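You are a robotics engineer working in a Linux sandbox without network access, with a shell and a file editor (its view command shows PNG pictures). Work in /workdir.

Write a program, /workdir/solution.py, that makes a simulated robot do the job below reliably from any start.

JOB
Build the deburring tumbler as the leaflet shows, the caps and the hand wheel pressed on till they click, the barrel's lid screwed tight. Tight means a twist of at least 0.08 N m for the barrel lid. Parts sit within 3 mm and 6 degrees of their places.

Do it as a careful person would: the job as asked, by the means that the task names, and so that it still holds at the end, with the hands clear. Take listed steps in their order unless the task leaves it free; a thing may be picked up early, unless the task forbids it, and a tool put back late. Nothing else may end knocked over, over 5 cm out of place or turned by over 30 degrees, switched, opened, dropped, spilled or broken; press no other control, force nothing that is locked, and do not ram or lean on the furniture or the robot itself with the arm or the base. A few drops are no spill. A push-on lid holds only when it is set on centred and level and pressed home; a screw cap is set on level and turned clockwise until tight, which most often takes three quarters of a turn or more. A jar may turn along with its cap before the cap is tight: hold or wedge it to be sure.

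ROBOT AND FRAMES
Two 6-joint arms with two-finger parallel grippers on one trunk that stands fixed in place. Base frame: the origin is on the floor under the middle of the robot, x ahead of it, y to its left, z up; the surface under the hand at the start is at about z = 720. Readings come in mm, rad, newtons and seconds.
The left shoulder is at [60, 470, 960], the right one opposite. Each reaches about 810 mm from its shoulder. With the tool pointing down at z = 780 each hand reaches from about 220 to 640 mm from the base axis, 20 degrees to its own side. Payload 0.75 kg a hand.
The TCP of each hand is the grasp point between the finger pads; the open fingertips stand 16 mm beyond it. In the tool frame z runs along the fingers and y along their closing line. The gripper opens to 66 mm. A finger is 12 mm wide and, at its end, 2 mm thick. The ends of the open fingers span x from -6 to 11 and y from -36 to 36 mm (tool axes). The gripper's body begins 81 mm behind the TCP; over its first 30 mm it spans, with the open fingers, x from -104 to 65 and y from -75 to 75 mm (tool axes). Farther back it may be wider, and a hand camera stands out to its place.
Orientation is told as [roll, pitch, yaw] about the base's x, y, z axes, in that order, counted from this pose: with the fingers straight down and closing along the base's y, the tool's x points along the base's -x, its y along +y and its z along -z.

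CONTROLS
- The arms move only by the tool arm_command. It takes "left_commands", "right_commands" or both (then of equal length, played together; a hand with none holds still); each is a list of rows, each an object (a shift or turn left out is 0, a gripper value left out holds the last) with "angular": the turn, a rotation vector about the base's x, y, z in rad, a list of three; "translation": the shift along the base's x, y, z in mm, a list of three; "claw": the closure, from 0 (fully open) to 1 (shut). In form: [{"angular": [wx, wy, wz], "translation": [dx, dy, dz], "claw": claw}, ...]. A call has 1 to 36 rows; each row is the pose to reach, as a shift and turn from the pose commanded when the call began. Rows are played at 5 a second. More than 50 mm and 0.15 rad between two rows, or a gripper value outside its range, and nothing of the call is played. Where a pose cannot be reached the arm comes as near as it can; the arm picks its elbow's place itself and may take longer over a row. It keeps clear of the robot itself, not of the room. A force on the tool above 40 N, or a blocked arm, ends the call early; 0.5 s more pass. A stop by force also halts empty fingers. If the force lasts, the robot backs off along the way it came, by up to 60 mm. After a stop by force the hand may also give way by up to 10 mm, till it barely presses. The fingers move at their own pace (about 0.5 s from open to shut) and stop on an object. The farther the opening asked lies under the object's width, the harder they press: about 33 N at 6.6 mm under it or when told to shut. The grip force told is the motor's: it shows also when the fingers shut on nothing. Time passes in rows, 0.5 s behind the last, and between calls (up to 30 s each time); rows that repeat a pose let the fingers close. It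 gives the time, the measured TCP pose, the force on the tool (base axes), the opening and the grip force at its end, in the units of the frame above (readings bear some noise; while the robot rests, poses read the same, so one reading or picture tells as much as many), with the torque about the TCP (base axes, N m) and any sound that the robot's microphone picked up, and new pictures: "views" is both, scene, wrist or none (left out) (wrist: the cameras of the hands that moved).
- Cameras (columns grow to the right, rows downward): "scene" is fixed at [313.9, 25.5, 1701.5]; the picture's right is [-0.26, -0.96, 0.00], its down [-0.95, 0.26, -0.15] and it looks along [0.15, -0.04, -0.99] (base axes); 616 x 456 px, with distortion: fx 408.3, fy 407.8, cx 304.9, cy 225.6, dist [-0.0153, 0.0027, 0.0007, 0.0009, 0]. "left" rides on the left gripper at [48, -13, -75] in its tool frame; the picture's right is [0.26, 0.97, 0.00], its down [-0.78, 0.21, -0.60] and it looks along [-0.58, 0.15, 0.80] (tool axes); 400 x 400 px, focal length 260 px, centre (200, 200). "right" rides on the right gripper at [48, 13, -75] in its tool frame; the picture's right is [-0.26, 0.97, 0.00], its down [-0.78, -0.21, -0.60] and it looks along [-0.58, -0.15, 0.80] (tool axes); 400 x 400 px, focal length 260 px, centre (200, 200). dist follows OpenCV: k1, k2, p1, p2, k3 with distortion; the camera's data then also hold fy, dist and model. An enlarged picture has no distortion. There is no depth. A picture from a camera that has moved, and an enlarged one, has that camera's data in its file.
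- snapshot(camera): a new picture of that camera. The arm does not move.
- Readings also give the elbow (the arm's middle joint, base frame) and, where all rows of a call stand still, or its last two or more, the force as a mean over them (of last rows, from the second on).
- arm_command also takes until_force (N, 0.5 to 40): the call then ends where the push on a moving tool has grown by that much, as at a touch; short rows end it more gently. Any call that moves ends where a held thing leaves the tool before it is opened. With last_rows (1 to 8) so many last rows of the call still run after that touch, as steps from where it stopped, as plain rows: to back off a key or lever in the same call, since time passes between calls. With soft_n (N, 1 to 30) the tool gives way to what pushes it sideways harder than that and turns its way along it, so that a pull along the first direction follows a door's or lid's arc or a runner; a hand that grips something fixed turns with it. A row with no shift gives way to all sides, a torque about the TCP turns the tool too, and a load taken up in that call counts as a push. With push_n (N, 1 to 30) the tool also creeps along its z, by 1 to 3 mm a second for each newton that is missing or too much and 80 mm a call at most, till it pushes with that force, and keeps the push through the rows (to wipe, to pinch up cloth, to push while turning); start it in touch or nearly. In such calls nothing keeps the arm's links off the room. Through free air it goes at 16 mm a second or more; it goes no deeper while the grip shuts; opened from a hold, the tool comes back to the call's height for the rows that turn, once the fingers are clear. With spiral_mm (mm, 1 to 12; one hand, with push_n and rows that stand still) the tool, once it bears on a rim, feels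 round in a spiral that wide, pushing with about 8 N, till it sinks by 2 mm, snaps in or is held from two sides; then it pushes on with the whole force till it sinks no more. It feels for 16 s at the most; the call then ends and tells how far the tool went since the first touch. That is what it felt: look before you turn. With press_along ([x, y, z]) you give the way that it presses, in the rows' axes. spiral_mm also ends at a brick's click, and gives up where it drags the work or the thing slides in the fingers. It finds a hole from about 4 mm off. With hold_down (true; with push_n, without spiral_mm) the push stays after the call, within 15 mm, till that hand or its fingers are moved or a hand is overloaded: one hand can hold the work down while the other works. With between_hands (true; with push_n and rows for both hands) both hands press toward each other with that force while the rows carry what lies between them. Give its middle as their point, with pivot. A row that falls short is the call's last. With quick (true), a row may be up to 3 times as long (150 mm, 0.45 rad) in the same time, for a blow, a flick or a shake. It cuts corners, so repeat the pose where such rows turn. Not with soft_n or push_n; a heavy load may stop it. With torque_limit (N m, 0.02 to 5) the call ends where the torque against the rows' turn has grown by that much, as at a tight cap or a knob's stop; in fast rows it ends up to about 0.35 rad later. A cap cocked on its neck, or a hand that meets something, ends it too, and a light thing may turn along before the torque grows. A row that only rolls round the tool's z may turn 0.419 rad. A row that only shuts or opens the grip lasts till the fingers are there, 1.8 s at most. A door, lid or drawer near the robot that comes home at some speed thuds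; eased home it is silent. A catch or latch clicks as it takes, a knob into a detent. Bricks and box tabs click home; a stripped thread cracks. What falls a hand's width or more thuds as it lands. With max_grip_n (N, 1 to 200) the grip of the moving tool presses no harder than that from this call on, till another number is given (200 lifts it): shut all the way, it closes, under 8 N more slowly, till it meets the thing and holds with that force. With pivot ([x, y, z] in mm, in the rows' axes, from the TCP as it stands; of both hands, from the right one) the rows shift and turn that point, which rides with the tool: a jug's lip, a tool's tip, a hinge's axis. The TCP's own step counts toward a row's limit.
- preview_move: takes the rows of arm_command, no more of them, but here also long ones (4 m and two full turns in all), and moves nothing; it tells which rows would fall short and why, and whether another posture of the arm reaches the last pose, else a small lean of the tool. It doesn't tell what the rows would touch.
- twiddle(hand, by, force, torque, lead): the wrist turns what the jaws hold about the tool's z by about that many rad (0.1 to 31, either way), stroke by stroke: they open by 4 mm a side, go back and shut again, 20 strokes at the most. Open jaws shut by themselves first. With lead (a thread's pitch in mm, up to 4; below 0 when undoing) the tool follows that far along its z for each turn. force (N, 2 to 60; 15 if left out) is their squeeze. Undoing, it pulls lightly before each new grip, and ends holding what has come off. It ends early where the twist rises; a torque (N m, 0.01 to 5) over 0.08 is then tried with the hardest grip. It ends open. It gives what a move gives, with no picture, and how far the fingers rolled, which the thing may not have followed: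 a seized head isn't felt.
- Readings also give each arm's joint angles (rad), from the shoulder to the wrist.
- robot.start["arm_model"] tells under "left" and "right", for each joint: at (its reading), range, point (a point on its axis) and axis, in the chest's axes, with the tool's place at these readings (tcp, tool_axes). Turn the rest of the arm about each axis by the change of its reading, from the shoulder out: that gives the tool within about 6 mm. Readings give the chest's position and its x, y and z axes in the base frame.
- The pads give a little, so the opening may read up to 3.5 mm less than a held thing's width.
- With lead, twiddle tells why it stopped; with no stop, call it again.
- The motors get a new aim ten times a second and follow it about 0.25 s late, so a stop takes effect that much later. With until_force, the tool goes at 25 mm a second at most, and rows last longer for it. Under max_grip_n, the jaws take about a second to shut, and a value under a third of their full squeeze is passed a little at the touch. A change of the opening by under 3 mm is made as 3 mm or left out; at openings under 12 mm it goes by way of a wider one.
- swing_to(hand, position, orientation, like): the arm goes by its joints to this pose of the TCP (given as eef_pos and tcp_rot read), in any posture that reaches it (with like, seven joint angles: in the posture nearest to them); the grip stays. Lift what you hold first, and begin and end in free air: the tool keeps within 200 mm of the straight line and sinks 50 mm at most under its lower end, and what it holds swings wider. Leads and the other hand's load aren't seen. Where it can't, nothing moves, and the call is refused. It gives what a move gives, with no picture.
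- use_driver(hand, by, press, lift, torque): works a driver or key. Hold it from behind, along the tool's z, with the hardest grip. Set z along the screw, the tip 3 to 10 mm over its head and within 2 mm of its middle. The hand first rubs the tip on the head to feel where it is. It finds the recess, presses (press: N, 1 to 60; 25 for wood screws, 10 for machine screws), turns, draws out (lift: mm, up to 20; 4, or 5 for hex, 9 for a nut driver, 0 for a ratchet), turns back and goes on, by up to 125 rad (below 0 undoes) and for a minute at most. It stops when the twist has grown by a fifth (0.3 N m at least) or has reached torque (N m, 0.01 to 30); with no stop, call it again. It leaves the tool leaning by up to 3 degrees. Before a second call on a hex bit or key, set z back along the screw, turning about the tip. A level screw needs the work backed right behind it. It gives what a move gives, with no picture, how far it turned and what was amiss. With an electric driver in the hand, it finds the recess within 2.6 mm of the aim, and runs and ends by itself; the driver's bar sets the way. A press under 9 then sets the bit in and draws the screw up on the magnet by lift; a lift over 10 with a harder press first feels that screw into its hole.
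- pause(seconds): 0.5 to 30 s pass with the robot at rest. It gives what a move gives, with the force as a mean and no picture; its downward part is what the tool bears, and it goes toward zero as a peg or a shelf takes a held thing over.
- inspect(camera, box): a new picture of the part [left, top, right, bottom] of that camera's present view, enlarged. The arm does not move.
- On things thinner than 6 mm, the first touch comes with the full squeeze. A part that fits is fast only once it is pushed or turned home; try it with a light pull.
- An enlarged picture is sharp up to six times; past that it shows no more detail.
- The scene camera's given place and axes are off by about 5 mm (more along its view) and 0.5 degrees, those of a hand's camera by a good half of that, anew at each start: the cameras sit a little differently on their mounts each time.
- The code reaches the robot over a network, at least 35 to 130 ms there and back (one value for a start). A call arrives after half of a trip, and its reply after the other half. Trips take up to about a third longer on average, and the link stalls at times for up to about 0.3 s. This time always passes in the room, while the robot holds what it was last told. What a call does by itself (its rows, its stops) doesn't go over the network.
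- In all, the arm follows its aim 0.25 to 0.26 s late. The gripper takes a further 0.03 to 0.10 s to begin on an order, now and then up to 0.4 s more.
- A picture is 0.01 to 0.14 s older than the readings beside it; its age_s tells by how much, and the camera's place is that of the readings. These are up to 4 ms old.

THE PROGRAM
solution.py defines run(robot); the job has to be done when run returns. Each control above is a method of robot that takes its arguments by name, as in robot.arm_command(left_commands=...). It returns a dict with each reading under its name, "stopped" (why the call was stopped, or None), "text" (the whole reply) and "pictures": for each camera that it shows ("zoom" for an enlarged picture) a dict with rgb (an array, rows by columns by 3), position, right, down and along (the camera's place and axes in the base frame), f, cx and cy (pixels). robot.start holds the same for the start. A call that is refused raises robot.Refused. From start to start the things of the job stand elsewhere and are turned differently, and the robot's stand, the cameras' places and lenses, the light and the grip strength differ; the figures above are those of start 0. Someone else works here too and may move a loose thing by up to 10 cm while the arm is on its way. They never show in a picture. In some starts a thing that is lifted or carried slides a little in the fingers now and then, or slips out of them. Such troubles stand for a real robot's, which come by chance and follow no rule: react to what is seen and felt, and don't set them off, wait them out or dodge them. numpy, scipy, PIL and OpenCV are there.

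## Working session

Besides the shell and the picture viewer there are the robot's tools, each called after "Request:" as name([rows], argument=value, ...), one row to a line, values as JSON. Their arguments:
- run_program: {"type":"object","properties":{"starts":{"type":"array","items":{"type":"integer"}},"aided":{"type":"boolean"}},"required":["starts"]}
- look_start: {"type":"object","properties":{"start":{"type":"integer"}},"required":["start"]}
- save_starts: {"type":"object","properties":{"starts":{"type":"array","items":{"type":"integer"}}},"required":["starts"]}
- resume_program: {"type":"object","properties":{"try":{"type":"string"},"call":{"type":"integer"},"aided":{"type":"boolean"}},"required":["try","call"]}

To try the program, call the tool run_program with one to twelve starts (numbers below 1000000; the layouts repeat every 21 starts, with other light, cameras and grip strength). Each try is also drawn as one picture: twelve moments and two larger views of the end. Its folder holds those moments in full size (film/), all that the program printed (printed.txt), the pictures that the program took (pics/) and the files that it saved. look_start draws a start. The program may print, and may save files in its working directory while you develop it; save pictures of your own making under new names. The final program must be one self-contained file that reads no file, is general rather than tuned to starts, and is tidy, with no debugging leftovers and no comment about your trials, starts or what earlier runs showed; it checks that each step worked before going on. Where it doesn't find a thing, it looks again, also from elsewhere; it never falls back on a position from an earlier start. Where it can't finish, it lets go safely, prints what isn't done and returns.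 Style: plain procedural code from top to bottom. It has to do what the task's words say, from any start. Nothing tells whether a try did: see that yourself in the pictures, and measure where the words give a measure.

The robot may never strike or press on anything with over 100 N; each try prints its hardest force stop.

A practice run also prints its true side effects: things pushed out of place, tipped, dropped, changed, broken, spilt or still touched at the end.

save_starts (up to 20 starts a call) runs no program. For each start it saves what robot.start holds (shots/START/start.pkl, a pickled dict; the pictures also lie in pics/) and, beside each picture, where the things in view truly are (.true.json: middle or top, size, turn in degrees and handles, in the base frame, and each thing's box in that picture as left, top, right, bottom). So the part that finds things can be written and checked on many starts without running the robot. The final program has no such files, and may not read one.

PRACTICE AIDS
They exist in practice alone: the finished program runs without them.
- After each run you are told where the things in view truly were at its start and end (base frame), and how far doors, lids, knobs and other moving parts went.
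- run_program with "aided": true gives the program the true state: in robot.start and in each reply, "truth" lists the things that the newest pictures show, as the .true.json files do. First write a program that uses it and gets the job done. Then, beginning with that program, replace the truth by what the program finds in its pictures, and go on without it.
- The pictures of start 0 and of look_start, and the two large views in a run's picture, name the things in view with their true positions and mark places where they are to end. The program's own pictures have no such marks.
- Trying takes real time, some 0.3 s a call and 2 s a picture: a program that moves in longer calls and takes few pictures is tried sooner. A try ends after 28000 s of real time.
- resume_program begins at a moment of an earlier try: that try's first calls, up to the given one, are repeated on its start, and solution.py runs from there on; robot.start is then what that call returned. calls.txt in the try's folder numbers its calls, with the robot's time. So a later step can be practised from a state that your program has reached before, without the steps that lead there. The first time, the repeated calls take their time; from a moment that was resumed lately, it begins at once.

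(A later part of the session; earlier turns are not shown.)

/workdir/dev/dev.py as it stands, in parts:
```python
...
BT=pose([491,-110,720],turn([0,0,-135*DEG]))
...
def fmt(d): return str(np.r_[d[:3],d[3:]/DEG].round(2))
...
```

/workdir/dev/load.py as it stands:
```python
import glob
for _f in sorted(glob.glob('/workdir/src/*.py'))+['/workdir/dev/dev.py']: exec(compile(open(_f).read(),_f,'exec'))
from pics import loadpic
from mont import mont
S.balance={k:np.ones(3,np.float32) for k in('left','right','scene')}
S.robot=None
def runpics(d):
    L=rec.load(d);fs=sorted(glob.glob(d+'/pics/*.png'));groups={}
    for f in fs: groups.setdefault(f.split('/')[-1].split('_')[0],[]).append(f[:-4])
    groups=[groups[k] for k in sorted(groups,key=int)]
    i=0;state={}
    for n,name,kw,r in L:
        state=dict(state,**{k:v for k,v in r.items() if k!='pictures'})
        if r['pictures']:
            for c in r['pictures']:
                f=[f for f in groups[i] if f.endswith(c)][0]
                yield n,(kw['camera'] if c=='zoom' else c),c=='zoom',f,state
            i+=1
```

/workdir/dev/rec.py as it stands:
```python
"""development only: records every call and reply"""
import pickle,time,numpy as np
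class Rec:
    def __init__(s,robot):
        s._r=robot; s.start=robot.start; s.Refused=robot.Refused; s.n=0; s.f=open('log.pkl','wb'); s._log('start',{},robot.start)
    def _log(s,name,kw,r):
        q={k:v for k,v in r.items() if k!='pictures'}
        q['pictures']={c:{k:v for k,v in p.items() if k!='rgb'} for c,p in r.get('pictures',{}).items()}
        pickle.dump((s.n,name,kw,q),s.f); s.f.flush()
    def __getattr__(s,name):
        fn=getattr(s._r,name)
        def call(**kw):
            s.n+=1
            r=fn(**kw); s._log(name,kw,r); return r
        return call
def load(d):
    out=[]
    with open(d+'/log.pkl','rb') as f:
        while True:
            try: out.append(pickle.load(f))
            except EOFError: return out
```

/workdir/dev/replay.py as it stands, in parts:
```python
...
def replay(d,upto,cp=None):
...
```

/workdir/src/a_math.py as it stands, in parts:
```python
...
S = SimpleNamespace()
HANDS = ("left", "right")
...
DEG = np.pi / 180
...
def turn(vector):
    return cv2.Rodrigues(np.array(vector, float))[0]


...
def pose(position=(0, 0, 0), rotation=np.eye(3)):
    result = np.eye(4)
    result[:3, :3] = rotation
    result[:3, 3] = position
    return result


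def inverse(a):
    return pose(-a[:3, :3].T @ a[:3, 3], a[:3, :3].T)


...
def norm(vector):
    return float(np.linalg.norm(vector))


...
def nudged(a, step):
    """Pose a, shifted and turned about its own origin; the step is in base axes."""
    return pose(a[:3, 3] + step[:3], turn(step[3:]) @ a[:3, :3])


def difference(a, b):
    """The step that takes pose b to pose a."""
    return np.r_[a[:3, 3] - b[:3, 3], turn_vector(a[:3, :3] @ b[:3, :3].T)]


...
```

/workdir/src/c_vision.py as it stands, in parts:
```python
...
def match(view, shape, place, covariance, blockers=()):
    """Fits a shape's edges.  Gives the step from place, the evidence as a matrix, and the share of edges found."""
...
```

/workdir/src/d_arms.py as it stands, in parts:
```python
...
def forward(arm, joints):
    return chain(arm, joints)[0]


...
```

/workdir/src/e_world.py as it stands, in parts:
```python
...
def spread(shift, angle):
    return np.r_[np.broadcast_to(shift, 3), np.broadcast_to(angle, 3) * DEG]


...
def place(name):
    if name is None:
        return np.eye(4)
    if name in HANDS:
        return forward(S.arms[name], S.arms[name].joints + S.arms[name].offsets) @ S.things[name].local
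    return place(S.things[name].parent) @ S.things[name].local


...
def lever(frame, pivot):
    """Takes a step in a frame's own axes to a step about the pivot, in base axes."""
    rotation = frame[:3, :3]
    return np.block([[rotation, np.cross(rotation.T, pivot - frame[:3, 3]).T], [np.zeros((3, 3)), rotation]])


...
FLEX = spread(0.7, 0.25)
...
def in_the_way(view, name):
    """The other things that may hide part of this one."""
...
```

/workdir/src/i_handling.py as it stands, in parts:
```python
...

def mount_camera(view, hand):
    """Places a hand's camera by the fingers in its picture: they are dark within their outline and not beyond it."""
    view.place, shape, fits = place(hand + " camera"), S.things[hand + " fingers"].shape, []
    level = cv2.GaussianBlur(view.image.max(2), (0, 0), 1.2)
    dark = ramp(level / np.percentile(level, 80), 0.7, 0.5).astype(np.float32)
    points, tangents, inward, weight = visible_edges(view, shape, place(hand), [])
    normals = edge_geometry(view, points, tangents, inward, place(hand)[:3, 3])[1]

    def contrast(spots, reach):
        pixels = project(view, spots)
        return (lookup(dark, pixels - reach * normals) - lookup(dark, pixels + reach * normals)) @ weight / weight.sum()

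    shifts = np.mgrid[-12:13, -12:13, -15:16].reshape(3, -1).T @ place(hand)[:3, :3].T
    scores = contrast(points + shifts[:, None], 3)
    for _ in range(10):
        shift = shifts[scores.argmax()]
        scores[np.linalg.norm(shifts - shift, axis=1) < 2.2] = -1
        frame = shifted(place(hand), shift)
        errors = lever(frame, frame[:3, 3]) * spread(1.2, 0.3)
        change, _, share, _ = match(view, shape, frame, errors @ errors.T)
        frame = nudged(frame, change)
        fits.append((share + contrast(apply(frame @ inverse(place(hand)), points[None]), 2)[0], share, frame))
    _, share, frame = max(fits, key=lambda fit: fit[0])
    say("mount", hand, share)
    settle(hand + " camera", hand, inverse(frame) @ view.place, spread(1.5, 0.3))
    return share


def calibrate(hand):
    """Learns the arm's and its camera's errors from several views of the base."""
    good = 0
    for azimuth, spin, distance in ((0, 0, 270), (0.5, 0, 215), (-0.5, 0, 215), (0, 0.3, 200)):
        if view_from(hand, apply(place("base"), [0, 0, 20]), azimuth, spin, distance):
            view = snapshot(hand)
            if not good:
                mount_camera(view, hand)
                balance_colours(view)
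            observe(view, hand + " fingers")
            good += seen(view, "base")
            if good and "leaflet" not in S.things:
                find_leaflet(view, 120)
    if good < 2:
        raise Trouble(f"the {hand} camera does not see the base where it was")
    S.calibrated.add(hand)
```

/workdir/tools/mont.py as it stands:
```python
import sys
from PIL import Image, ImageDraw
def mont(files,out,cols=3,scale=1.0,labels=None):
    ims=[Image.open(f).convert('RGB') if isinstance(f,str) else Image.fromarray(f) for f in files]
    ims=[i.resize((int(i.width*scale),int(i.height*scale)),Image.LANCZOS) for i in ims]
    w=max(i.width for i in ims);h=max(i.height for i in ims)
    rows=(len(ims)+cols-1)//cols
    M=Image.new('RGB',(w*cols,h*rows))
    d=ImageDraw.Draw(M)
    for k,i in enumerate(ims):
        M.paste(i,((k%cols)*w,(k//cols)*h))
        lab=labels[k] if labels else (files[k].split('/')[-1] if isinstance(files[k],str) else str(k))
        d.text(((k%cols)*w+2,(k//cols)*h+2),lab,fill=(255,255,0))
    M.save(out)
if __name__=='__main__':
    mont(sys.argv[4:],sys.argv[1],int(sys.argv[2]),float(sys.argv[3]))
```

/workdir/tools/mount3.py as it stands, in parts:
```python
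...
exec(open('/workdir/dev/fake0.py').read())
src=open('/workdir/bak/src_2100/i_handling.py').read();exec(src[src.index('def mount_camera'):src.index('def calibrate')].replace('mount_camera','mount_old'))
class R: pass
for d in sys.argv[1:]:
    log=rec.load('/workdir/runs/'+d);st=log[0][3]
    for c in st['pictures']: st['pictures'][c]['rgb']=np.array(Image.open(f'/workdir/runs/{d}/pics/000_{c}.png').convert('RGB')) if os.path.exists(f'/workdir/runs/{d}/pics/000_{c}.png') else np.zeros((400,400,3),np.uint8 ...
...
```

```bash
cd /workdir && cat dev/dev.py; cat dev/replay.py; cat tools/sys7.py | head -60; sed -n 95,400p runs/054_start205/dev.txt | grep -v "obs scene" | cut -c1-150 | head -120
```

```text
"""development harness: loads the sources, records calls"""
import glob,sys,pickle,json,time,os
sys.path[:0]=['/workdir/dev','/workdir/tools']
from PIL import Image
import rec
np.set_printoptions(linewidth=200,suppress=True,precision=2)
BT=pose([491,-110,720],turn([0,0,-135*DEG]))
LOG=open('dev.txt','w') if '/runs/' in os.getcwd() else sys.stdout
def say(*a): print(f'[{getattr(S.robot,"n",0)}]',*a,file=LOG,flush=True)
def fmt(d): return str(np.r_[d[:3],d[3:]/DEG].round(2))
def overlay(view,items,blockers=(),k=2,gam=.8,col=(255,0,255),crop=None):
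    im=cv2.resize((255*(np.clip(view.image,0,255)/255)**gam).astype(np.uint8),None,fx=k,fy=k,interpolation=cv2.INTER_CUBIC)
    A=[]
    for it in items:
        if isinstance(it,str): sh,pl,bl=S.things[it].shape,place(it),in_the_way(view,it)
        else: (sh,pl),bl=it,list(blockers)
        P=visible_edges(view,sh,pl,bl)[0]
        for u in project(view,P):
            cv2.circle(im,tuple(np.round(((u+.5)*k-.5)*16).astype(int)),8,col,-1,cv2.LINE_AA,4);A.append(u*k)
    if crop and A:
        A=np.array(A);lo=np.maximum(A.min(0)-crop,0).astype(int);hi=(A.max(0)+crop).astype(int);im=im[lo[1]:hi[1],lo[0]:hi[0]]
    return im
def shot(view,names,tag='',k=2):
    view.place=place(view.camera+' camera')
    Image.fromarray(overlay(view,names,k=k)).save(f'o{S.robot.n:04d}{tag}.jpg',quality=88)
def from_truth(truth):
    """puts the parts where the truth says"""
    kinds={'chip pan':'pan','bearing block':'block','drive roller':'drive','idle roller':'idle','tumbler barrel':'barrel','bearing cap':'cap','hand wheel':'wheel','barrel lid':'lid','tumbler base':'base'}
    n={}
    for t in truth:
        k=kinds.get(t['name'])
        if not k: continue
        n[k]=n.get(k,0)+1;name=f'{k} {n[k]}' if k in('block','cap') else k
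        c=np.array(t['centre']);R=turn(Z*t['yaw']*DEG)
        if k in('drive','idle'):
            a=turn(Z*(t['yaw']+90)*DEG)@X
            if a@BT[:3,0]<0:a=-a
            T=pose(c-a*(11 if k=='drive' else 0)-TABLE*Z,np.c_[Z,np.cross(a,Z),a]);sg=spread([.3,.6,.6],[.6,.1,.1])
        else: T=pose([c[0],c[1],0],R);sg=spread([.5,.5,.03],[.03,.03,.5])
        settle(name,'table',T,sg,SHAPES[k])
    for t in truth:
        if t['name']=='leaflet' and t['size'][0]>400:
            R=turn(Z*t['yaw']*DEG);settle('leaflet','table',pose(np.r_[t['centre'][:2],0]-R@Y*96.5,R),spread(1,.1),LEAFLET)
    if 'leaflet' not in S.things: settle('leaflet','table',pose(apply(BT,[10,200,0])-TABLE*Z,BT[:3,:3]),spread(1,.1),LEAFLET)
    settle('edge','table',pose(apply(BT,[0,-200,0])-TABLE*Z,BT[:3,:3]),np.zeros(6))
    a,b=S.things['drive'].local,S.things['idle'].local;c=(a[:3,3]+b[:3,3])/2
    settle('rest','table',pose([c[0],c[1],0],turn(Z*heading(a[:3,2]))),spread(1,.1),REST)
def checkpoint(tag):
    d={k:v for k,v in S.__dict__.items() if k!='robot'};d['fitted']={n:[s is t for s in STEPS].index(True) for n,t in S.fitted.items()}
    for v in S.lenses.values(): v.maps={}
    pickle.dump((S.robot.n,d),open(f'cp_{tag}.pkl','wb'));say('checkpoint',tag)
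def restore(robot,path):
    n,d=pickle.load(open(path,'rb'));S.sounds=[];S.__dict__.update(d);S.robot=robot;robot.n=n;S.fitted={n:STEPS[i] for n,i in S.fitted.items()}
    for name,t in S.things.items():
        k=name.split()[0]
        if k in SHAPES and t.shape: t.shape=SHAPES[k]
        if name.endswith('fingers'): t.shape=finger_shape(S.arms[k].width)
    if 'trunk' in S.things: S.things['trunk'].shape=None
    S.trunk=TRUNK,inverse(pose([0,0,960])),apply(pose([0,0,960]),TRUNK.middle)
    if 'edge' not in S.things: settle('edge','table',pose(apply(BT,[0,-200,0])-TABLE*Z,BT[:3,:3]),np.zeros(6))
def doubt(name, other):
    slope = relative(name, other)
    return slope @ S.covariance @ slope.T
_observe=observe
def observe(view,name,*a,**k):
    c=view.camera+' camera';A=place(name);rel=inverse(place(c))@A;sd=np.sqrt(np.diag(doubt(name,c)))
    sh=_observe(view,name,*a,**k)
    if 'fingers' not in name or (sh or 0)<.7: say('  obs',view.camera,int(view.focal),name,sh and round(sh,2),fmt(difference(place(name),place(c)@rel)),'sd',fmt(sd))
    view.seen=getattr(view,'seen',[])+[name]
    if '/runs/' in os.getcwd():
        if not hasattr(view,'n'): view.n=S.robot.n
        view.place=place(c);Image.fromarray(overlay(view,view.seen,k=2 if view.camera!='scene' else 2)).save(f'o{view.n:04d}.jpg',quality=85)
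    return sh
def st(hand,T=None):
    r=S.readings
    return f"{hand} "+(fmt(difference(place(hand),T)) if T is not None else '')+f" F{r[hand+'_contact_force']} w{r[hand+'_grip_width']} g{r[hand+'_grip_force']} t{r['clock']}"
def extra(r): return [l for l in r['text'].split('\n') if not l.startswith(('left_','right_','clock','chest','truth','right joints','left joints','stops so far')) and l.strip()]
def inbase(name): return fmt(difference(inverse(place('base'))@place(name),np.eye(4)))

_command=command
def command(aims,claw=None,**o):
    r=_command(aims,claw,**o)
    e=extra(r)
    if e or r['stopped']: say('   !!',r['stopped'],e)
    return r
def true(name):
    """the truth of the nearest thing, in the base's frame"""
    t=S.readings.get('truth') or []
    c=middle(name);b=[x for x in t if x['name']=='tumbler base']
    if not t: return ''
    x=min(t,key=lambda x:norm(np.array(x['centre'])-c))
    B=pose(np.array(b[0]['centre'])-10*Z,turn(Z*b[0]['yaw']*DEG)) if b else place('base')
    return f"TRUE {x['name']} {apply(inverse(B),x['centre']).round(1)} yaw {x['yaw']} tilt {x['tilt']} "+(f"base {b[0]['centre']} {b[0]['yaw']}" if b else '')
"""replays a recorded run with its own replies"""
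exec(open('/workdir/dev/load.py').read())
class Stop(Exception): pass
class Replay:
    class Refused(Exception): pass
    def __init__(s,d,upto=10**9,hook=None):
        s.L=rec.load(d);s.upto=upto;s.n=0;s.P={}
        for n,c,z,f,st in runpics(d): s.P.setdefault(n,{})['zoom' if z else c]=f
        s.byn={n:(name,kw,q) for n,name,kw,q in s.L};s.start=s.reply(0)
    def reply(s,n): return dict(s.byn[n][2],pictures={c:loadpic(f) for c,f in s.P.get(n,{}).items()})
    def __getattr__(s,name):
        def call(**kw):
            if s.n>=s.upto or s.n+1 not in s.byn: raise Stop()
            mv=('arm_command','swing_to')
            if name in mv and s.byn[s.n+1][0] not in mv: return dict(s.last,pictures={})
            s.n+=1
            while s.byn[s.n][0]!=name and name not in mv:
                if s.byn[s.n][0] in mv: take_readings(s.byn[s.n][2])
                s.n+=1
            if s.byn[s.n][0] in mv: s.last=s.byn[s.n][2]
            return s.reply(s.n)
        return call
def replay(d,upto,cp=None):
    import io;global LOG
    r=Replay(d,upto);old=LOG;LOG=io.StringIO()
    try:
        if cp:
            restore(r,f'{d}/{cp}')
            for todo in steps_left(): do_step(todo)
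        else: run(r)
    except Stop: pass
    LOG=old;return r
def truth_of(r,n,what):
    return [t for t in r.byn[n][2].get('truth') or [] if t['name']==what]
exec(open('/workdir/dev/load.py').read())
np.set_printoptions(precision=1)
E=[];DQ=[];XE=[];XW=[];JJ=[]
for d in('runs/010_start2','runs/010_start7'):
    out,arms=pickle.load(open(d+'/sys.pkl','rb'))
    for o in out:
        a=arms[o[0]];T,ax,pt=chain(a,o[3]);E.append((o[2]-o[3])*1000);DQ.append(o[4]*1000);XE.append(np.sin(o[3][1]+.196));XW.append(norm((pt[4]-pt[1])[:2])/1000);JJ.append(jacobian(a,o[3]))
E,DQ,XE,XW,JJ=map(np.array,(E,DQ,XE,XW,JJ));R=np.zeros_like(E)
for j in range(6):
    for s in(1,-1):
        m=DQ[:,j]*s>0;A=np.c_[np.ones(m.sum()),XE[m]]
        r=least_squares(lambda x:A@x-E[m,j],np.zeros(2),loss='soft_l1',f_scale=2);R[m,j]=-r.fun
        print(j,s,r.x,(np.median(abs(r.fun))*1.48).round(1),np.median(E[m,j]).round(1))
np.set_printoptions(precision=2)
print(np.corrcoef(R.T));C=np.einsum('nij,nj->ni',JJ,R/1000);print(np.median(abs(C),0)*1.48*[1,1,1,1000,1000,1000])
import rec
T=pickle.load(open('truth0.pkl','rb'))
for k in T:
    for t in T[k]:
        if t['name']=='leaflet' and t['size'][0]>400: print(k,apply(inverse(BT),t['centre']),t['yaw'],t['size'],end=' | ')
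[103] checkpoint 01block_103
[103] ==== take block 1 left True 16 3.6 [-120.9   -81.16   -0.03    0.01   -0.01    7.6 ]
[105]   obs left 259 block 1 0.97 [ 0.25 -0.25 -0.32 -0.01 -0.04 -0.53] sd [1.03 1.02 0.85 0.29 0.29 0.67]
[110]   obs left 259 block 1 0.91 [ 0.31  0.02  0.28  0.02  0.   -0.18] sd [0.68 0.6  0.66 0.26 0.27 0.86]
[113]   obs left 259 block 1 0.98 [ 0.61 -0.33  0.42 -0.05 -0.26 -0.1 ] sd [0.55 0.45 0.54 0.55 0.64 0.44]
[113] hold block 1 True [ 1.04  0.1  -1.62 -0.08  0.31  0.12]
[115]   obs left 259 block 1 0.98 [ 0.18 -0.08 -0.24  0.1   0.04 -0.07] sd [0.33 0.26 0.35 0.36 0.41 0.41]
[115] hold block 1 True [ 0.94  0.16 -1.35 -0.1   0.42  0.19]
[123]   obs left 259 block 1 0.98 [-0.14  0.03 -0.5  -0.02  0.    0.03] sd [1.43 1.5  0.74 0.28 0.28 0.34]
[123] ==== take block 1 right False 24 1.1 [   1.42 -121.76    0.26    0.     -0.01    0.13]
[126]   obs right 259 block 1 0.8 [ 0.1   3.75 -0.2   0.01 -0.08  1.1 ] sd [1.3  1.27 0.83 0.29 0.29 0.81]
[131]   obs right 259 block 1 0.58 [-0.13 -0.67 -0.07  0.04 -0.04 -0.13] sd [0.64 0.64 0.76 0.28 0.28 1.04]
[134]   obs right 259 block 1 0.94 [ 0.4   0.09 -3.09  0.04 -0.44  0.1 ] sd [0.54 0.56 0.72 0.61 0.59 0.43]
[134] hold block 1 True [ 1.48 -0.22  2.01  0.24 -0.23 -0.18]
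[136]   obs right 259 block 1 0.94 [ 0.01  0.01 -0.13  0.05 -0.07 -0.  ] sd [0.29 0.2  0.47 0.4  0.42 0.4 ]
[136] hold block 1 True [ 1.48 -0.2   2.12  0.26 -0.31 -0.17]
[138]   obs right 259 base 0.9 [ 1.22 -0.65 -1.09  0.02 -0.03 -0.17] sd [0.95 0.95 0.79 0.28 0.28 0.34]
[138]   obs right 259 block 1 0.95 [-0.03 -0.02  0.08  0.03 -0.08  0.  ] sd [0.28 0.21 0.48 0.39 0.42 0.4 ]
[138] hold block 1 True [ 1.51 -0.21  2.05  0.29 -0.33 -0.16]
[140] hover [ 2.86  2.82 15.54]
[141] guide [ 3.   3.  12.7] (0, 0, 0) -> [ 3.57  3.3  12.59] [ 0.49 -0.5   3.4 ]
[143] poise [ 3.75  2.55 10.63]
[144] guide [ 3.  -2.5 10.7] (0, 0, 0) -> [ 3.49 -0.77  9.35] [10.47 -0.03  2.9 ]
[145] guide [-1.8 -2.5 10. ] (0, 0, 0) -> [-0.16 -0.61  9.83] [11.03 -0.04  2.1 ]
[146] guide [-1.7 -1.2  7.5] [0, 0, -3] -> [-0.61  0.3   3.61] [-11.79   1.4   -3.8 ]
[147] guide [-1.  -0.5  3. ] [0, 0, -3] -> [-1.99 -0.4   1.38] [-12.78   1.13  -4.2 ]
[148] guide [0, 0, -1] [0, 0, -5] -> [-1.25 -0.4  -2.6 ] [-8.19  1.27 10.2 ]
[152]   obs right 259 base 0.83 [ 2.41  2.17  0.28  0.11 -0.2   0.14] sd [0.91 0.96 0.86 0.26 0.28 0.29]
[152]   obs right 259 block 1 0.98 [ 1.05 -0.17  0.9  -0.8   0.41  0.41] sd [0.53 0.51 0.6  0.42 0.43 0.43]
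[152] in place block 1 0.9798724791973171 0.25 [ 72.21 -21.33   9.36   0.14  -0.77   0.82]
[152] done block 1 TRUE bearing block [ 72.1 -21.2  33. ] yaw -135.0 tilt 0 base [491.0, -110.0, 730.0] -135.0
[152] checkpoint 02block_152
[152] ==== take block 2 left True 16 4.1 [-162.4  -107.65   -0.04    0.     -0.01   28.76]
[155]   obs left 259 block 2 0.81 [ 0.17 -0.29 -0.11 -0.04  0.01  0.33] sd [1.09 0.99 0.8  0.29 0.28 0.75]
[160]   obs left 259 block 2 0.74 [-0.2   0.16  0.19 -0.01  0.01 -0.03] sd [0.71 0.53 0.65 0.27 0.27 0.96]
[163]   obs left 259 block 2 0.89 [ 0.3  -0.12  0.25 -0.06  0.18 -0.06] sd [0.65 0.32 0.54 0.44 0.72 0.43]
[163] hold block 2 True [ 0.46 -0.04 -0.55  0.12  0.26  0.02]
[165]   obs left 259 block 2 0.89 [ 0.17  0.03 -0.01  0.05 -0.11 -0.11] sd [0.39 0.32 0.36 0.4  0.46 0.42]
[165] hold block 2 True [ 0.36  0.09 -0.52  0.05  0.22  0.16]
[172]   obs left 259 block 2 0.98 [-0.86  0.67 -0.21  0.04 -0.01 -0.24] sd [1.28 1.3  0.73 0.28 0.27 0.33]
[172] ==== take block 2 right False 24 1.9 [   0.5  -120.4    -0.03    0.     -0.02   -0.11]
[175]   obs right 259 block 2 0.9 [-1.11  2.77 -0.43  0.01 -0.1   1.17] sd [1.24 1.19 0.78 0.28 0.28 0.86]
[180]   obs right 259 block 2 0.58 [-0.36 -0.63 -0.01  0.   -0.09 -0.13] sd [0.62 0.61 0.69 0.26 0.26 0.99]
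[183]   obs right 259 block 2 0.95 [ 0.28  0.04 -2.07 -0.1  -0.24 -0.03] sd [0.54 0.57 0.75 0.61 0.59 0.42]
[183] hold block 2 True [ 0.83 -0.17  1.58  0.24 -0.06 -0.06]
[185]   obs right 259 block 2 0.95 [-0.04 -0.01 -0.21 -0.08  0.05 -0.02] sd [0.24 0.25 0.47 0.42 0.42 0.39]
[185] hold block 2 True [ 0.9  -0.18  1.77  0.27  0.03 -0.03]
[187]   obs right 259 base 0.79 [-0.3  -2.85 -0.99 -0.09 -0.39  0.21] sd [0.94 0.91 0.83 0.28 0.28 0.31]
[187]   obs right 259 block 2 0.96 [ 0.03 -0.01  0.02  0.03 -0.11 -0.04] sd [0.23 0.25 0.48 0.41 0.41 0.39]
[187] hold block 2 True [ 0.86 -0.21  1.76  0.33 -0.09 -0.01]
[189] hover [ 3.12 -2.99 15.49]
[190] guide [ 3.  -3.  12.7] (0, 0, 0) -> [ 3.04 -2.99 12.04] [ 3.24 -0.9   2.1 ]
[191] poise [ 2.59 -2.45 11.19]
[192] guide [ 3.   2.5 10.7] (0, 0, 0) -> [ 3.78  0.77 10.07] [ 9.3  -2.55  2.1 ]
[193] guide [-1.8  2.5 10. ] (0, 0, 0) -> [0.33 0.57 9.01] [11.04 -3.78  1.3 ]
[194] guide [-1.7  1.2  7.5] [0, 0, -3] -> [-0.3   0.56  4.41] [-11.55   3.15  -4.5 ]
[195] guide [-1.   0.5  3. ] [0, 0, -3] -> [-1.24  0.7   1.82] [-13.69   1.76  -4.2 ]
[196] guide [0, 0, -1] [0, 0, -5] -> [-0.13  0.42 -1.62] [-6.06  1.36  9.5 ]
[200]   obs right 259 base 0.81 [ 2.29  0.88  0.19  0.1  -0.22  0.04] sd [0.91 0.87 0.82 0.26 0.26 0.27]
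[200]   obs right 259 block 2 0.93 [ 0.19  0.79  1.24 -0.87  0.6  -0.17] sd [0.53 0.52 0.59 0.43 0.44 0.44]
[200] in place block 2 0.9312203977638372 0.19 [72.75 20.73  9.87  0.06 -1.12  0.22]
[200] done block 2 TRUE bearing block [71.4 20.5 33. ] yaw -135.0 tilt 0 base [491.0, -110.0, 730.0] -135.0
[200] checkpoint 03block_200
[200] ==== take block 3 left True 16 2.9 [-114.73 -133.19   -0.02   -0.     -0.02   32.94]
[203]   obs left 259 block 3 0.88 [ 0.01 -0.17  0.04  0.01 -0.01  0.07] sd [1.04 0.93 0.78 0.29 0.28 0.7 ]
[209]   obs left 259 block 3 0.87 [ 0.29  0.06  0.2  -0.02  0.06 -0.36] sd [0.71 0.52 0.63 0.26 0.26 0.93]
[212]   obs left 259 block 3 0.91 [-0.24  0.1   0.08  0.1   0.41 -0.07] sd [0.66 0.3  0.54 0.42 0.73 0.42]
[212] hold block 3 True [-0.35  0.06 -0.1   0.    0.38  0.07]
[214]   obs left 259 block 3 0.96 [ 0.24 -0.04 -0.15 -0.01 -0.11 -0.12] sd [0.36 0.29 0.35 0.39 0.47 0.41]
[214] hold block 3 True [-0.49  0.19  0.11 -0.03  0.3   0.2 ]
[221]   obs left 259 block 3 0.98 [-0.09  0.08 -0.36 -0.   -0.03 -0.33] sd [1.2  1.21 0.73 0.28 0.27 0.32]
[221] ==== take block 3 right False 24 1.1 [   1.21 -122.01    0.04    0.     -0.02   -0.19]
[224]   obs right 259 block 3 0.88 [ 0.3   3.49 -0.56 -0.07 -0.09  1.29] sd [1.24 1.18 0.77 0.27 0.27 0.84]
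[231]   obs right 259 block 3 0.64 [-0.69 -0.97 -0.19 -0.03 -0.06 -0.08] sd [0.7  0.69 0.66 0.26 0.26 1.11]
[234]   obs right 259 block 3 0.93 [ 0.36  0.28 -1.37  0.06 -0.14  0.03] sd [0.55 0.58 0.7  0.61 0.59 0.42]
[234] hold block 3 True [ 2.58 -0.06  1.57  0.05  0.15 -0.05]
[236]   obs right 259 block 3 0.93 [ 0.09 -0.02 -0.04 -0.08 -0.07 -0.05] sd [0.38 0.29 0.31 0.4  0.45 0.42]
[236] hold block 3 True [ 2.57 -0.13  1.64  0.16  0.17 -0.08]
[238]   obs right 259 base 0.99 [ 0.3  -4.06 -0.9  -0.56 -0.04 -0.28] sd [1.01 1.01 0.78 0.27 0.26 0.31]
[238]   obs right 259 block 3 0.95 [-0.01 -0.04 -0.05 -0.14  0.11 -0.02] sd [0.35 0.28 0.3  0.41 0.46 0.42]
[238] hold block 3 True [ 2.65 -0.15  1.7   0.16  0.42 -0.09]
[239] hover [-3.1   3.31 16.08]
[240] guide [-3.   3.  12.7] (0, 0, 0) -> [-2.41  4.45 12.8 ] [ 2.4  -0.31  4.2 ]
[241] poise [-2.42  3.54 10.66]
[242] guide [-3.  -2.5 10.7] (0, 0, 0) -> [-3.49  0.37 11.24] [4.04 0.88 2.6 ]
[243] guide [ 1.8 -2.5 10. ] (0, 0, 0) -> [ 0.31  0.48 10.32] [-17.02   1.95  -6.51]
[244] guide [ 1.7 -1.2  7.5] [0, 0, -3] -> [5.13 0.45 3.72] [ 3.17 -0.81  4.  ]
[245] guide [ 1.  -0.5  3. ] [0, 0, -3] -> [ 6.55  0.41 -1.47] [15.05 -1.08  6.51]
[246] guide [0, 0, -1] [0, 0, -5] -> [ 4.36 -0.01 -2.54] [17.58 -2.52 12.91]
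[250]   obs right 259 base 0.93 [-2.01 -2.85 -0.93 -0.38  0.18 -0.04] sd [0.91 0.86 0.79 0.26 0.27 0.29]
[250]   obs right 259 block 3 0.96 [ 0.63  0.29  1.44 -0.4  -0.19  0.16] sd [0.57 0.55 0.58 0.43 0.45 0.43]
[250] in place block 3 0.9572782132288487 0.22 [-71.51 -21.06   9.43   0.24  -0.48   0.5 ]
[250] done block 3 TRUE bearing block [-72.1 -21.2  33. ] yaw -135.0 tilt 0 base [491.0, -110.0, 730.0] -135.0
[250] checkpoint 04block_250
[250] ==== take block 4 left True 16 3.4 [-174.82 -163.37   -0.02    0.01   -0.01   -6.23]
[253]   obs left 259 block 4 0.97 [ 0.37 -0.21 -0.07 -0.01 -0.01 -0.13] sd [1.05 0.98 0.77 0.27 0.28 0.69]
[258]   obs left 259 block 4 0.96 [-0.17  0.28  0.01  0.03  0.02 -0.23] sd [0.61 0.59 0.62 0.25 0.26 0.74]
[261]   obs left 259 block 4 0.96 [ 0.38 -0.21  1.05 -0.11 -0.2  -0.12] sd [0.46 0.53 0.53 0.63 0.56 0.42]
[261] hold block 4 True [ 1.77  0.15 -0.86 -0.04  0.22  0.13]
[263]   obs left 259 block 4 0.88 [ 0.14 -0.02 -0.08  0.03 -0.07 -0.03] sd [0.32 0.25 0.35 0.35 0.41 0.39]
[263] hold block 4 True [ 1.69  0.23 -0.75 -0.1   0.19  0.18]
[270]   obs left 259 block 4 0.98 [ 0.02  0.01 -0.25  0.   -0.01  0.22] sd [1.15 1.15 0.74 0.27 0.27 0.31]
[270] ==== take block 4 right False 24 2.0 [   1.83 -121.04   -0.04   -0.01   -0.02    0.7 ]
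[273]   obs right 259 block 4 0.9 [-1.    3.43 -0.3  -0.02 -0.06  0.85] sd [1.19 1.17 0.75 0.27 0.27 0.79]
[278]   obs right 259 block 4 0.74 [-0.69 -0.86 -0.54 -0.01 -0.04  0.06] sd [0.65 0.65 0.63 0.25 0.25 0.97]
[281]   obs right 259 block 4 0.92 [ 0.42  0.49 -0.55  0.33 -0.25 -0.02] sd [0.52 0.55 0.64 0.61 0.58 0.41]
[281] hold block 4 True [ 0.52  0.03 -0.46 -0.03 -0.55  0.04]
[283]   obs right 259 block 4 0.93 [-0.02  0.08 -0.05 -0.01  0.14  0.  ] sd [0.33 0.33 0.32 0.41 0.45 0.41]
[283] hold block 4 True [ 0.52  0.09 -0.39 -0.1  -0.45  0.11]
[285]   obs right 259 base 0.94 [-1.6  -1.4  -0.85 -0.19  0.22  0.12] sd [0.91 0.99 0.82 0.27 0.28 0.32]
[285]   obs right 259 block 4 0.94 [ 0.    0.01 -0.1  -0.13  0.14  0.01] sd [0.31 0.32 0.29 0.45 0.45 0.42]
[285] hold block 4 True [ 0.57  0.07 -0.28 -0.09 -0.25  0.13]
[286] hover [-3.83 -2.52 16.3 ]
[287] guide [-3.  -3.  12.7] (0, 0, 0) -> [-3.18 -3.73 12.59] [-2.18  1.22  2.3 ]
[288] poise [-2.55 -3.45 10.56]
[289] guide [-3.   2.5 10.7] (0, 0, 0) -> [-3.38 -1.12 10.67] [10.29 -3.78  4.6 ]
[290] guide [ 1.8  2.5 10. ] (0, 0, 0) -> [0.31 0.06 9.07] [-14.75   2.9   -7.21]
[291] guide [1.7 1.2 7.5] [0, 0, -3] -> [3.65 0.29 3.1 ] [ 7.54 -2.55  3.5 ]
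[292] guide [1.  0.5 3. ] [0, 0, -3] -> [ 5.53  0.74 -1.18] [15.47 -1.78  5.91]
[293] guide [0, 0, -1] [0, 0, -5] -> [ 3.09  0.75 -2.05] [16.73 -2.35 14.61]
```

```bash
cd /workdir && cat dev/load.py dev/pics.py | head -50; cat > tools/armdata.py <<'EOF'
"""replays runs, fits the base with a wide prior at each look of a hand; saves joints and camera poses"""
import sys
exec(open('/workdir/dev/replay.py').read())
src=open('/workdir/bak/src_2100/i_handling.py').read();exec(src[src.index('def mount_camera'):src.index('def calibrate')])
_o=_observe
def observe(view,name,*a,**k):
    sh=_o(view,name,*a,**k)
    if name=='base' and view.camera!='scene':
        h=view.camera;view.place=place(h+' camera');now=place('base')
        e=lever(view.place,now[:3,3])*spread(4,1.0)
        step,ev,share,length=match(view,S.things['base'].shape,now,e@e.T,in_the_way(view,'base'))
        e=lever(view.place,now[:3,3])*spread(3,1.0)
        now=nudged(now,step);step,ev,share,length=match(view,S.things['base'].shape,now,e@e.T,in_the_way(view,'base'));now=nudged(now,step)
        arm=S.arms[h]
        D.append(dict(n=S.robot.n,hand=h,joints=arm.joints.copy(),cam=view.place.copy(),base=now,ev=ev,share=share,length=length,sh=sh,offsets=arm.offsets.copy(),mount=S.things[h+' camera'].local.copy(),
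          fing=S.things[h+' fingers'].local.copy(),held=S.carried[h].name if h in S.carried else None,est=place('base'),force=S.readings[h+'_contact_force']))
    return sh
for d in sys.argv[1:]:
    D=[]
    try: replay('/workdir/runs/'+d,560)
    except Exception as e: print('ended',repr(e))
    pickle.dump((D,S.arms,{h:inverse(S.arms[h].told)@S.lenses[h].place for h in HANDS}),open(f'/workdir/runs/{d}/arm.pkl','wb'))
    print(d,len(D),[(x['n'],x['hand'][0],round(x['share'],2)) for x in D])
EOF
(time python3 tools/armdata.py 054_start205 054_start207) > /tmp/a1.txt 2>&1 &
(python3 tools/armdata.py 054_start208 054_start210) > /tmp/a2.txt 2>&1; wait; cat /tmp/a1.txt /tmp/a2.txt | cut -c1-900
```

```text
import glob
for _f in sorted(glob.glob('/workdir/src/*.py'))+['/workdir/dev/dev.py']: exec(compile(open(_f).read(),_f,'exec'))
from pics import loadpic
from mont import mont
S.balance={k:np.ones(3,np.float32) for k in('left','right','scene')}
S.robot=None
def runpics(d):
    L=rec.load(d);fs=sorted(glob.glob(d+'/pics/*.png'));groups={}
    for f in fs: groups.setdefault(f.split('/')[-1].split('_')[0],[]).append(f[:-4])
    groups=[groups[k] for k in sorted(groups,key=int)]
    i=0;state={}
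    for n,name,kw,r in L:
        state=dict(state,**{k:v for k,v in r.items() if k!='pictures'})
        if r['pictures']:
            for c in r['pictures']:
                f=[f for f in groups[i] if f.endswith(c)][0]
                yield n,(kw['camera'] if c=='zoom' else c),c=='zoom',f,state
            i+=1
import json,numpy as np
from PIL import Image
def loadpic(path):
    p=json.load(open(path+'.json'))
    for k in('position','right','down','along'):p[k]=np.array(p[k],float)
    p['rgb']=np.array(Image.open(path+'.png').convert('RGB'))
    return p
Trouble: the pan is not seen at its place
Trouble: the right arm cannot reach [492. -85. 789.]
The drive was not put back: the drive is not where it was
Trouble: the right arm cannot reach [490. -87. 804.]
Trouble: the cap 2 has slid in the fingers
054_start205 29 [(40, 'l', 0.85), (42, 'l', 0.9), (44, 'l', 0.92), (46, 'l', 0.92), (50, 'r', 0.95), (52, 'r', 0.95), (54, 'r', 0.86), (56, 'r', 0.89), (73, 'r', 0.87), (84, 'r', 0.98), (138, 'r', 0.85), (152, 'r', 0.84), (187, 'r', 0.82), (200, 'r', 0.85), (238, 'r', 0.97), (250, 'r', 0.94), (285, 'r', 0.95), (297, 'r', 0.88), (311, 'r', 0.79), (322, 'r', 0.87), (361, 'r', 0.87), (363, 'r', 0.71), (380, 'r', 0.88), (434, 'r', 0.89), (443, 'r', 0.96), (459, 'r', 0.98), (472, 'r', 0.97), (486, 'r', 0.93), (559, 'r', 0.61)]
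054_start207 36 [(39, 'l', 0.84), (41, 'l', 0.91), (43, 'l', 0.89), (45, 'l', 0.89), (49, 'r', 0.95), (51, 'r', 0.94), (53, 'r', 0.88), (55, 'r', 0.89), (74, 'r', 0.97), (86, 'r', 0.98), (105, 'r', 0.76), (120, 'r', 0.74), (159, 'r', 0.87), (170, 'r', 0.83), (208, 'r', 0.99), (225, 'r', 0.92), (261, 'r', 0.96), (274, 'r', 0.98), (288, 'r', 0.73), (300, 'r', 0.96), (315, 'r', 0.97), (324, 'r', 0.94), (338, 'r', 0.98), (359, 'r', 0.97), (373, 'r', 0.92), (399, 'r', 0.88), (413, 'r', 0.88), (431, 'r', 0.86), (446, 'r', 0.68), (469, 'r', 0.85), (484, 'r', 0.8), (492, 'l', 0.71), (494, 'l', 0.74), (514, 'r', 0.86), (522, 'r', 0.88), (559, 'r', 0.97)]

real	4m17.101s
user	4m4.054s
sys	0m1.076s
054_start208 37 [(45, 'l', 0.79), (47, 'l', 0.9), (49, 'l', 0.9), (53, 'r', 0.96), (55, 'r', 0.95), (57, 'r', 0.89), (59, 'r', 0.89), (77, 'r', 0.99), (88, 'r', 0.97), (124, 'r', 0.84), (140, 'r', 0.82), (154, 'r', 0.91), (170, 'r', 0.83), (205, 'r', 0.94), (223, 'r', 0.94), (237, 'r', 0.75), (251, 'r', 0.9), (265, 'r', 0.69), (278, 'r', 0.94), (293, 'r', 0.98), (301, 'r', 0.98), (315, 'r', 0.99), (340, 'r', 0.95), (354, 'r', 0.99), (379, 'r', 0.97), (393, 'r', 0.76), (413, 'r', 0.87), (428, 'r', 0.65), (453, 'r', 0.85), (467, 'r', 0.79), (475, 'l', 0.55), (477, 'l', 0.63), (495, 'r', 0.87), (501, 'r', 0.77), (515, 'r', 0.97), (524, 'r', 0.97), (558, 'l', 0.95)]
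Trouble: the block 2 has slid in the fingers
054_start210 30 [(48, 'l', 0.87), (50, 'l', 0.9), (52, 'l', 0.9), (56, 'r', 0.95), (58, 'r', 0.96), (60, 'r', 0.91), (62, 'r', 0.9), (79, 'r', 0.99), (94, 'r', 0.91), (200, 'r', 0.89), (213, 'r', 0.91), (224, 'r', 0.77), (238, 'r', 0.87), (250, 'r', 0.82), (266, 'r', 0.9), (281, 'r', 0.87), (318, 'r', 0.79), (333, 'r', 0.94), (347, 'r', 0.74), (356, 'r', 0.76), (374, 'r', 0.96), (385, 'r', 0.94), (400, 'r', 0.95), (420, 'r', 0.97), (434, 'r', 0.99), (460, 'r', 0.87), (475, 'r', 0.78), (500, 'r', 0.86), (517, 'r', 0.74), (546, 'r', 0.71)]
```

```bash
cd /workdir && cat > tools/armfit.py <<'EOF'
import sys
exec(open('/workdir/dev/load.py').read())
from scipy.optimize import least_squares
for d in sys.argv[1:]:
    D,arms,_=pickle.load(open(f'/workdir/runs/{d}/arm.pkl','rb'))
    D=[x for x in D if x['hand']=='right' and x['share']>.75];arm=arms['right']
    M0=D[0]['mount']
    def miss(p,x):
        cam=forward(arm,x['joints']+p[:6])@M0@pose(p[6:9],turn(p[9:12]))
        B=nudged(BT,p[12:18])
        # base as it'd be in the frame in which it was measured
        pred=x['cam']@inverse(cam)@B
        return difference(pred,x['base'])
    def W(x):
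        L=lever(x['cam']@inverse(M0),x['base'][:3,3])*FLEX
        C=np.linalg.inv(x['ev']+np.eye(6)*1e-6)+L@L.T
        return np.linalg.cholesky(np.linalg.inv(C)).T
    Ws=[W(x) for x in D]
    def f(p,idx): return np.r_[np.concatenate([Ws[i]@miss(p,D[i]) for i in idx]),p[:6]/(3*DEG),p[6:9]/6,p[9:12]/(1*DEG),p[12:15]/2,p[15:17]/(.01*DEG),p[17]/(.3*DEG)]
    for tag,idx in(('all',range(len(D))),('first4',range(4))):
        r=least_squares(f,np.r_[D[-1]['offsets'],np.zeros(12)],args=(idx,),x_scale=np.r_[[.01]*6,1,1,1,.01,.01,.01,1,1,1,.01,.01,.01]);p=r.x
        print(d,tag,'cost',round(r.cost,1),'off',p[:6]/DEG,'mount',fmt(p[6:12]),'base',fmt(p[12:]));print(' ekf',D[3]['offsets']/DEG,D[-1]['offsets']/DEG,M0[:3,3],D[-1]['mount'][:3,3])
        for x,w in list(zip(D,Ws))[:(99 if tag=='all' else 8)]:
            m=miss(p,x);T=x['cam']@inverse(M0);e=lever(pose(x['base'][:3,3]),T[:3,3])@m
            print('  ',x['n'],x['held'],round(x['share'],2),'chi',round(norm(w@m),1),fmt(e),'q',x['joints'],'h',round(T[2,3]-720))
EOF
python3 tools/armfit.py 054_start205 | cut -c1-190
```

```text
054_start205 all cost 149.9 off [ 1.5   1.82 -2.93 -5.02  1.49  2.37] mount [ 2.05 -2.66  3.12  0.04 -0.26  0.08] base [ 5.95  4.35 -4.54  0.    0.    0.09]
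 ekf [ 1.33  3.61 -6.01 -5.19  2.67  1.48] [ 1.46  2.17 -3.79 -5.15  1.79  2.35] [ 45.51   8.86 -73.37] [ 45.43   8.78 -73.63]
   50 None 0.95 chi 2.4 [ 0.76  0.75 -1.32 -0.02  0.04  0.19] q [ 0.75  0.5   1.46 -0.    1.18  0.06] h 158
   52 None 0.95 chi 2.9 [ 0.85  1.77 -0.48 -0.09  0.19  0.01] q [ 0.63  0.58  1.45  0.09  1.11 -0.56] h 122
   54 None 0.86 chi 2.2 [ 1.1   0.02 -1.06  0.04 -0.22  0.14] q [0.78 0.66 1.31 0.09 1.17 0.58] h 119
   56 None 0.89 chi 2.0 [ 1.09  0.4  -0.65 -0.09 -0.23 -0.04] q [0.75 0.66 1.35 0.1  1.12 0.35] h 108
   73 pan 0.87 chi 2.7 [ 0.76  1.06  0.62  0.33 -0.21  0.29] q [ 0.67  0.85  1.15  0.06  1.02 -0.13] h 61
   84 None 0.98 chi 3.2 [ 1.77  1.76  0.27 -0.05  0.14  0.  ] q [ 0.66  0.81  1.2   0.11  1.   -0.16] h 70
   138 block 1 0.85 chi 1.5 [-0.56  0.42  0.36 -0.03  0.12  0.25] q [ 0.75  0.61  1.58 -0.07  0.81  0.02] h 75
   152 None 0.84 chi 3.9 [-1.74 -2.02 -0.37 -0.03  0.03  0.22] q [ 0.67  0.46  1.86  0.18  0.47 -0.2 ] h 85
   187 block 2 0.82 chi 0.9 [ 0.37  0.32 -0.2  -0.09  0.04 -0.1 ] q [ 0.54  0.66  1.51  0.3   0.88 -0.36] h 73
   200 None 0.85 chi 3.7 [-2.39 -1.06 -0.06 -0.23  0.02 -0.05] q [ 0.57  0.47  1.84  0.24  0.49 -0.36] h 86
   238 block 3 0.97 chi 2.3 [-1.32 -0.06  0.2   0.09  0.35  0.46] q [ 0.75  0.81  1.37 -0.2   0.32  0.14] h 74
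   250 None 0.94 chi 1.9 [ 1.04  1.04  0.05  0.01 -0.08 -0.09] q [ 0.69  0.83  1.18  0.15  0.7  -0.16] h 84
   285 block 4 0.95 chi 3.2 [ 1.25 -1.61 -0.74  0.03  0.01 -0.38] q [ 0.56  0.85  1.29  0.64  0.45 -0.64] h 72
   297 None 0.88 chi 3.0 [ 1.56  1.61  0.26  0.06 -0.03 -0.06] q [ 0.62  0.86  1.12  0.18  0.75 -0.24] h 83
   311 drive 0.79 chi 7.5 [-3.75 -3.9   0.34 -0.39  0.   -0.21] q [ 0.7   1.    0.79  0.09  1.41 -0.11] h 86
   322 drive 0.87 chi 4.7 [-2.6  -2.26  0.48 -0.24 -0.16 -0.2 ] q [ 0.7   1.13  0.55  0.08  1.6  -0.11] h 85
   361 None 0.87 chi 4.2 [ 1.19  3.14  3.89 -0.92  0.34  0.45] q [ 0.44  0.59  1.45  0.09  1.11 -0.68] h 121
   380 drive 0.88 chi 6.8 [-3.56 -3.69  0.5  -0.18 -0.02 -0.07] q [ 0.7   1.03  0.73  0.08  1.45 -0.1 ] h 85
   434 drive 0.89 chi 1.3 [-0.78 -0.51  0.25 -0.28 -0.24  0.01] q [ 0.7   0.98  0.83  0.08  1.37 -0.11] h 85
   443 None 0.96 chi 2.9 [ 0.99 -0.33  1.06  0.91  0.04  0.27] q [ 0.7   0.84  1.08  0.1   1.13 -0.12] h 90
   459 idle 0.98 chi 2.6 [ 0.64  1.14  0.68  0.32 -0.3   0.24] q [ 0.62  0.82  1.15  0.12  1.03 -0.2 ] h 86
   472 None 0.97 chi 0.7 [-0.24  0.32 -0.03  0.09 -0.01  0.09] q [ 0.61  0.69  1.39  0.15  0.77 -0.24] h 95
   486 cap 2 0.93 chi 4.0 [ 1.82  0.28 -0.4   0.5  -0.85 -0.56] q [ 0.53  0.95  0.96  0.5   0.86 -0.42] h 86
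054_start205 first4 cost 2.8 off [ 1.75  0.76 -0.75 -5.19  0.54  2.63] mount [ 0.93  0.83 -0.3  -0.08 -0.14  0.24] base [-0.05 -0.34 -0.06  0.    0.    0.03]
 ekf [ 1.33  3.61 -6.01 -5.19  2.67  1.48] [ 1.46  2.17 -3.79 -5.15  1.79  2.35] [ 45.51   8.86 -73.37] [ 45.43   8.78 -73.63]
   50 None 0.95 chi 0.4 [-0.12 -0.06 -0.1  -0.05  0.04  0.04] q [ 0.75  0.5   1.46 -0.    1.18  0.06] h 158
   52 None 0.95 chi 0.6 [ 0.09  0.09  0.36 -0.06  0.06 -0.04] q [ 0.63  0.58  1.45  0.09  1.11 -0.56] h 122
   54 None 0.86 chi 0.6 [-0.08 -0.13 -0.41  0.09 -0.1   0.09] q [0.78 0.66 1.31 0.09 1.17 0.58] h 119
   56 None 0.89 chi 0.6 [-0.04  0.07 -0.09 -0.05 -0.15 -0.08] q [0.75 0.66 1.35 0.1  1.12 0.35] h 108
   73 pan 0.87 chi 1.1 [-0.31 -0.92  0.57  0.3  -0.27  0.18] q [ 0.67  0.85  1.15  0.06  1.02 -0.13] h 61
   84 None 0.98 chi 1.2 [ 0.82  0.19  0.38 -0.06  0.08 -0.06] q [ 0.66  0.81  1.2   0.11  1.   -0.16] h 70
   138 block 1 0.85 chi 0.9 [ 0.01  0.04  0.49 -0.14  0.01 -0.  ] q [ 0.75  0.61  1.58 -0.07  0.81  0.02] h 75
   152 None 0.84 chi 0.9 [-0.04 -0.43  0.31 -0.07 -0.06  0.11] q [ 0.67  0.46  1.86  0.18  0.47 -0.2 ] h 85
```

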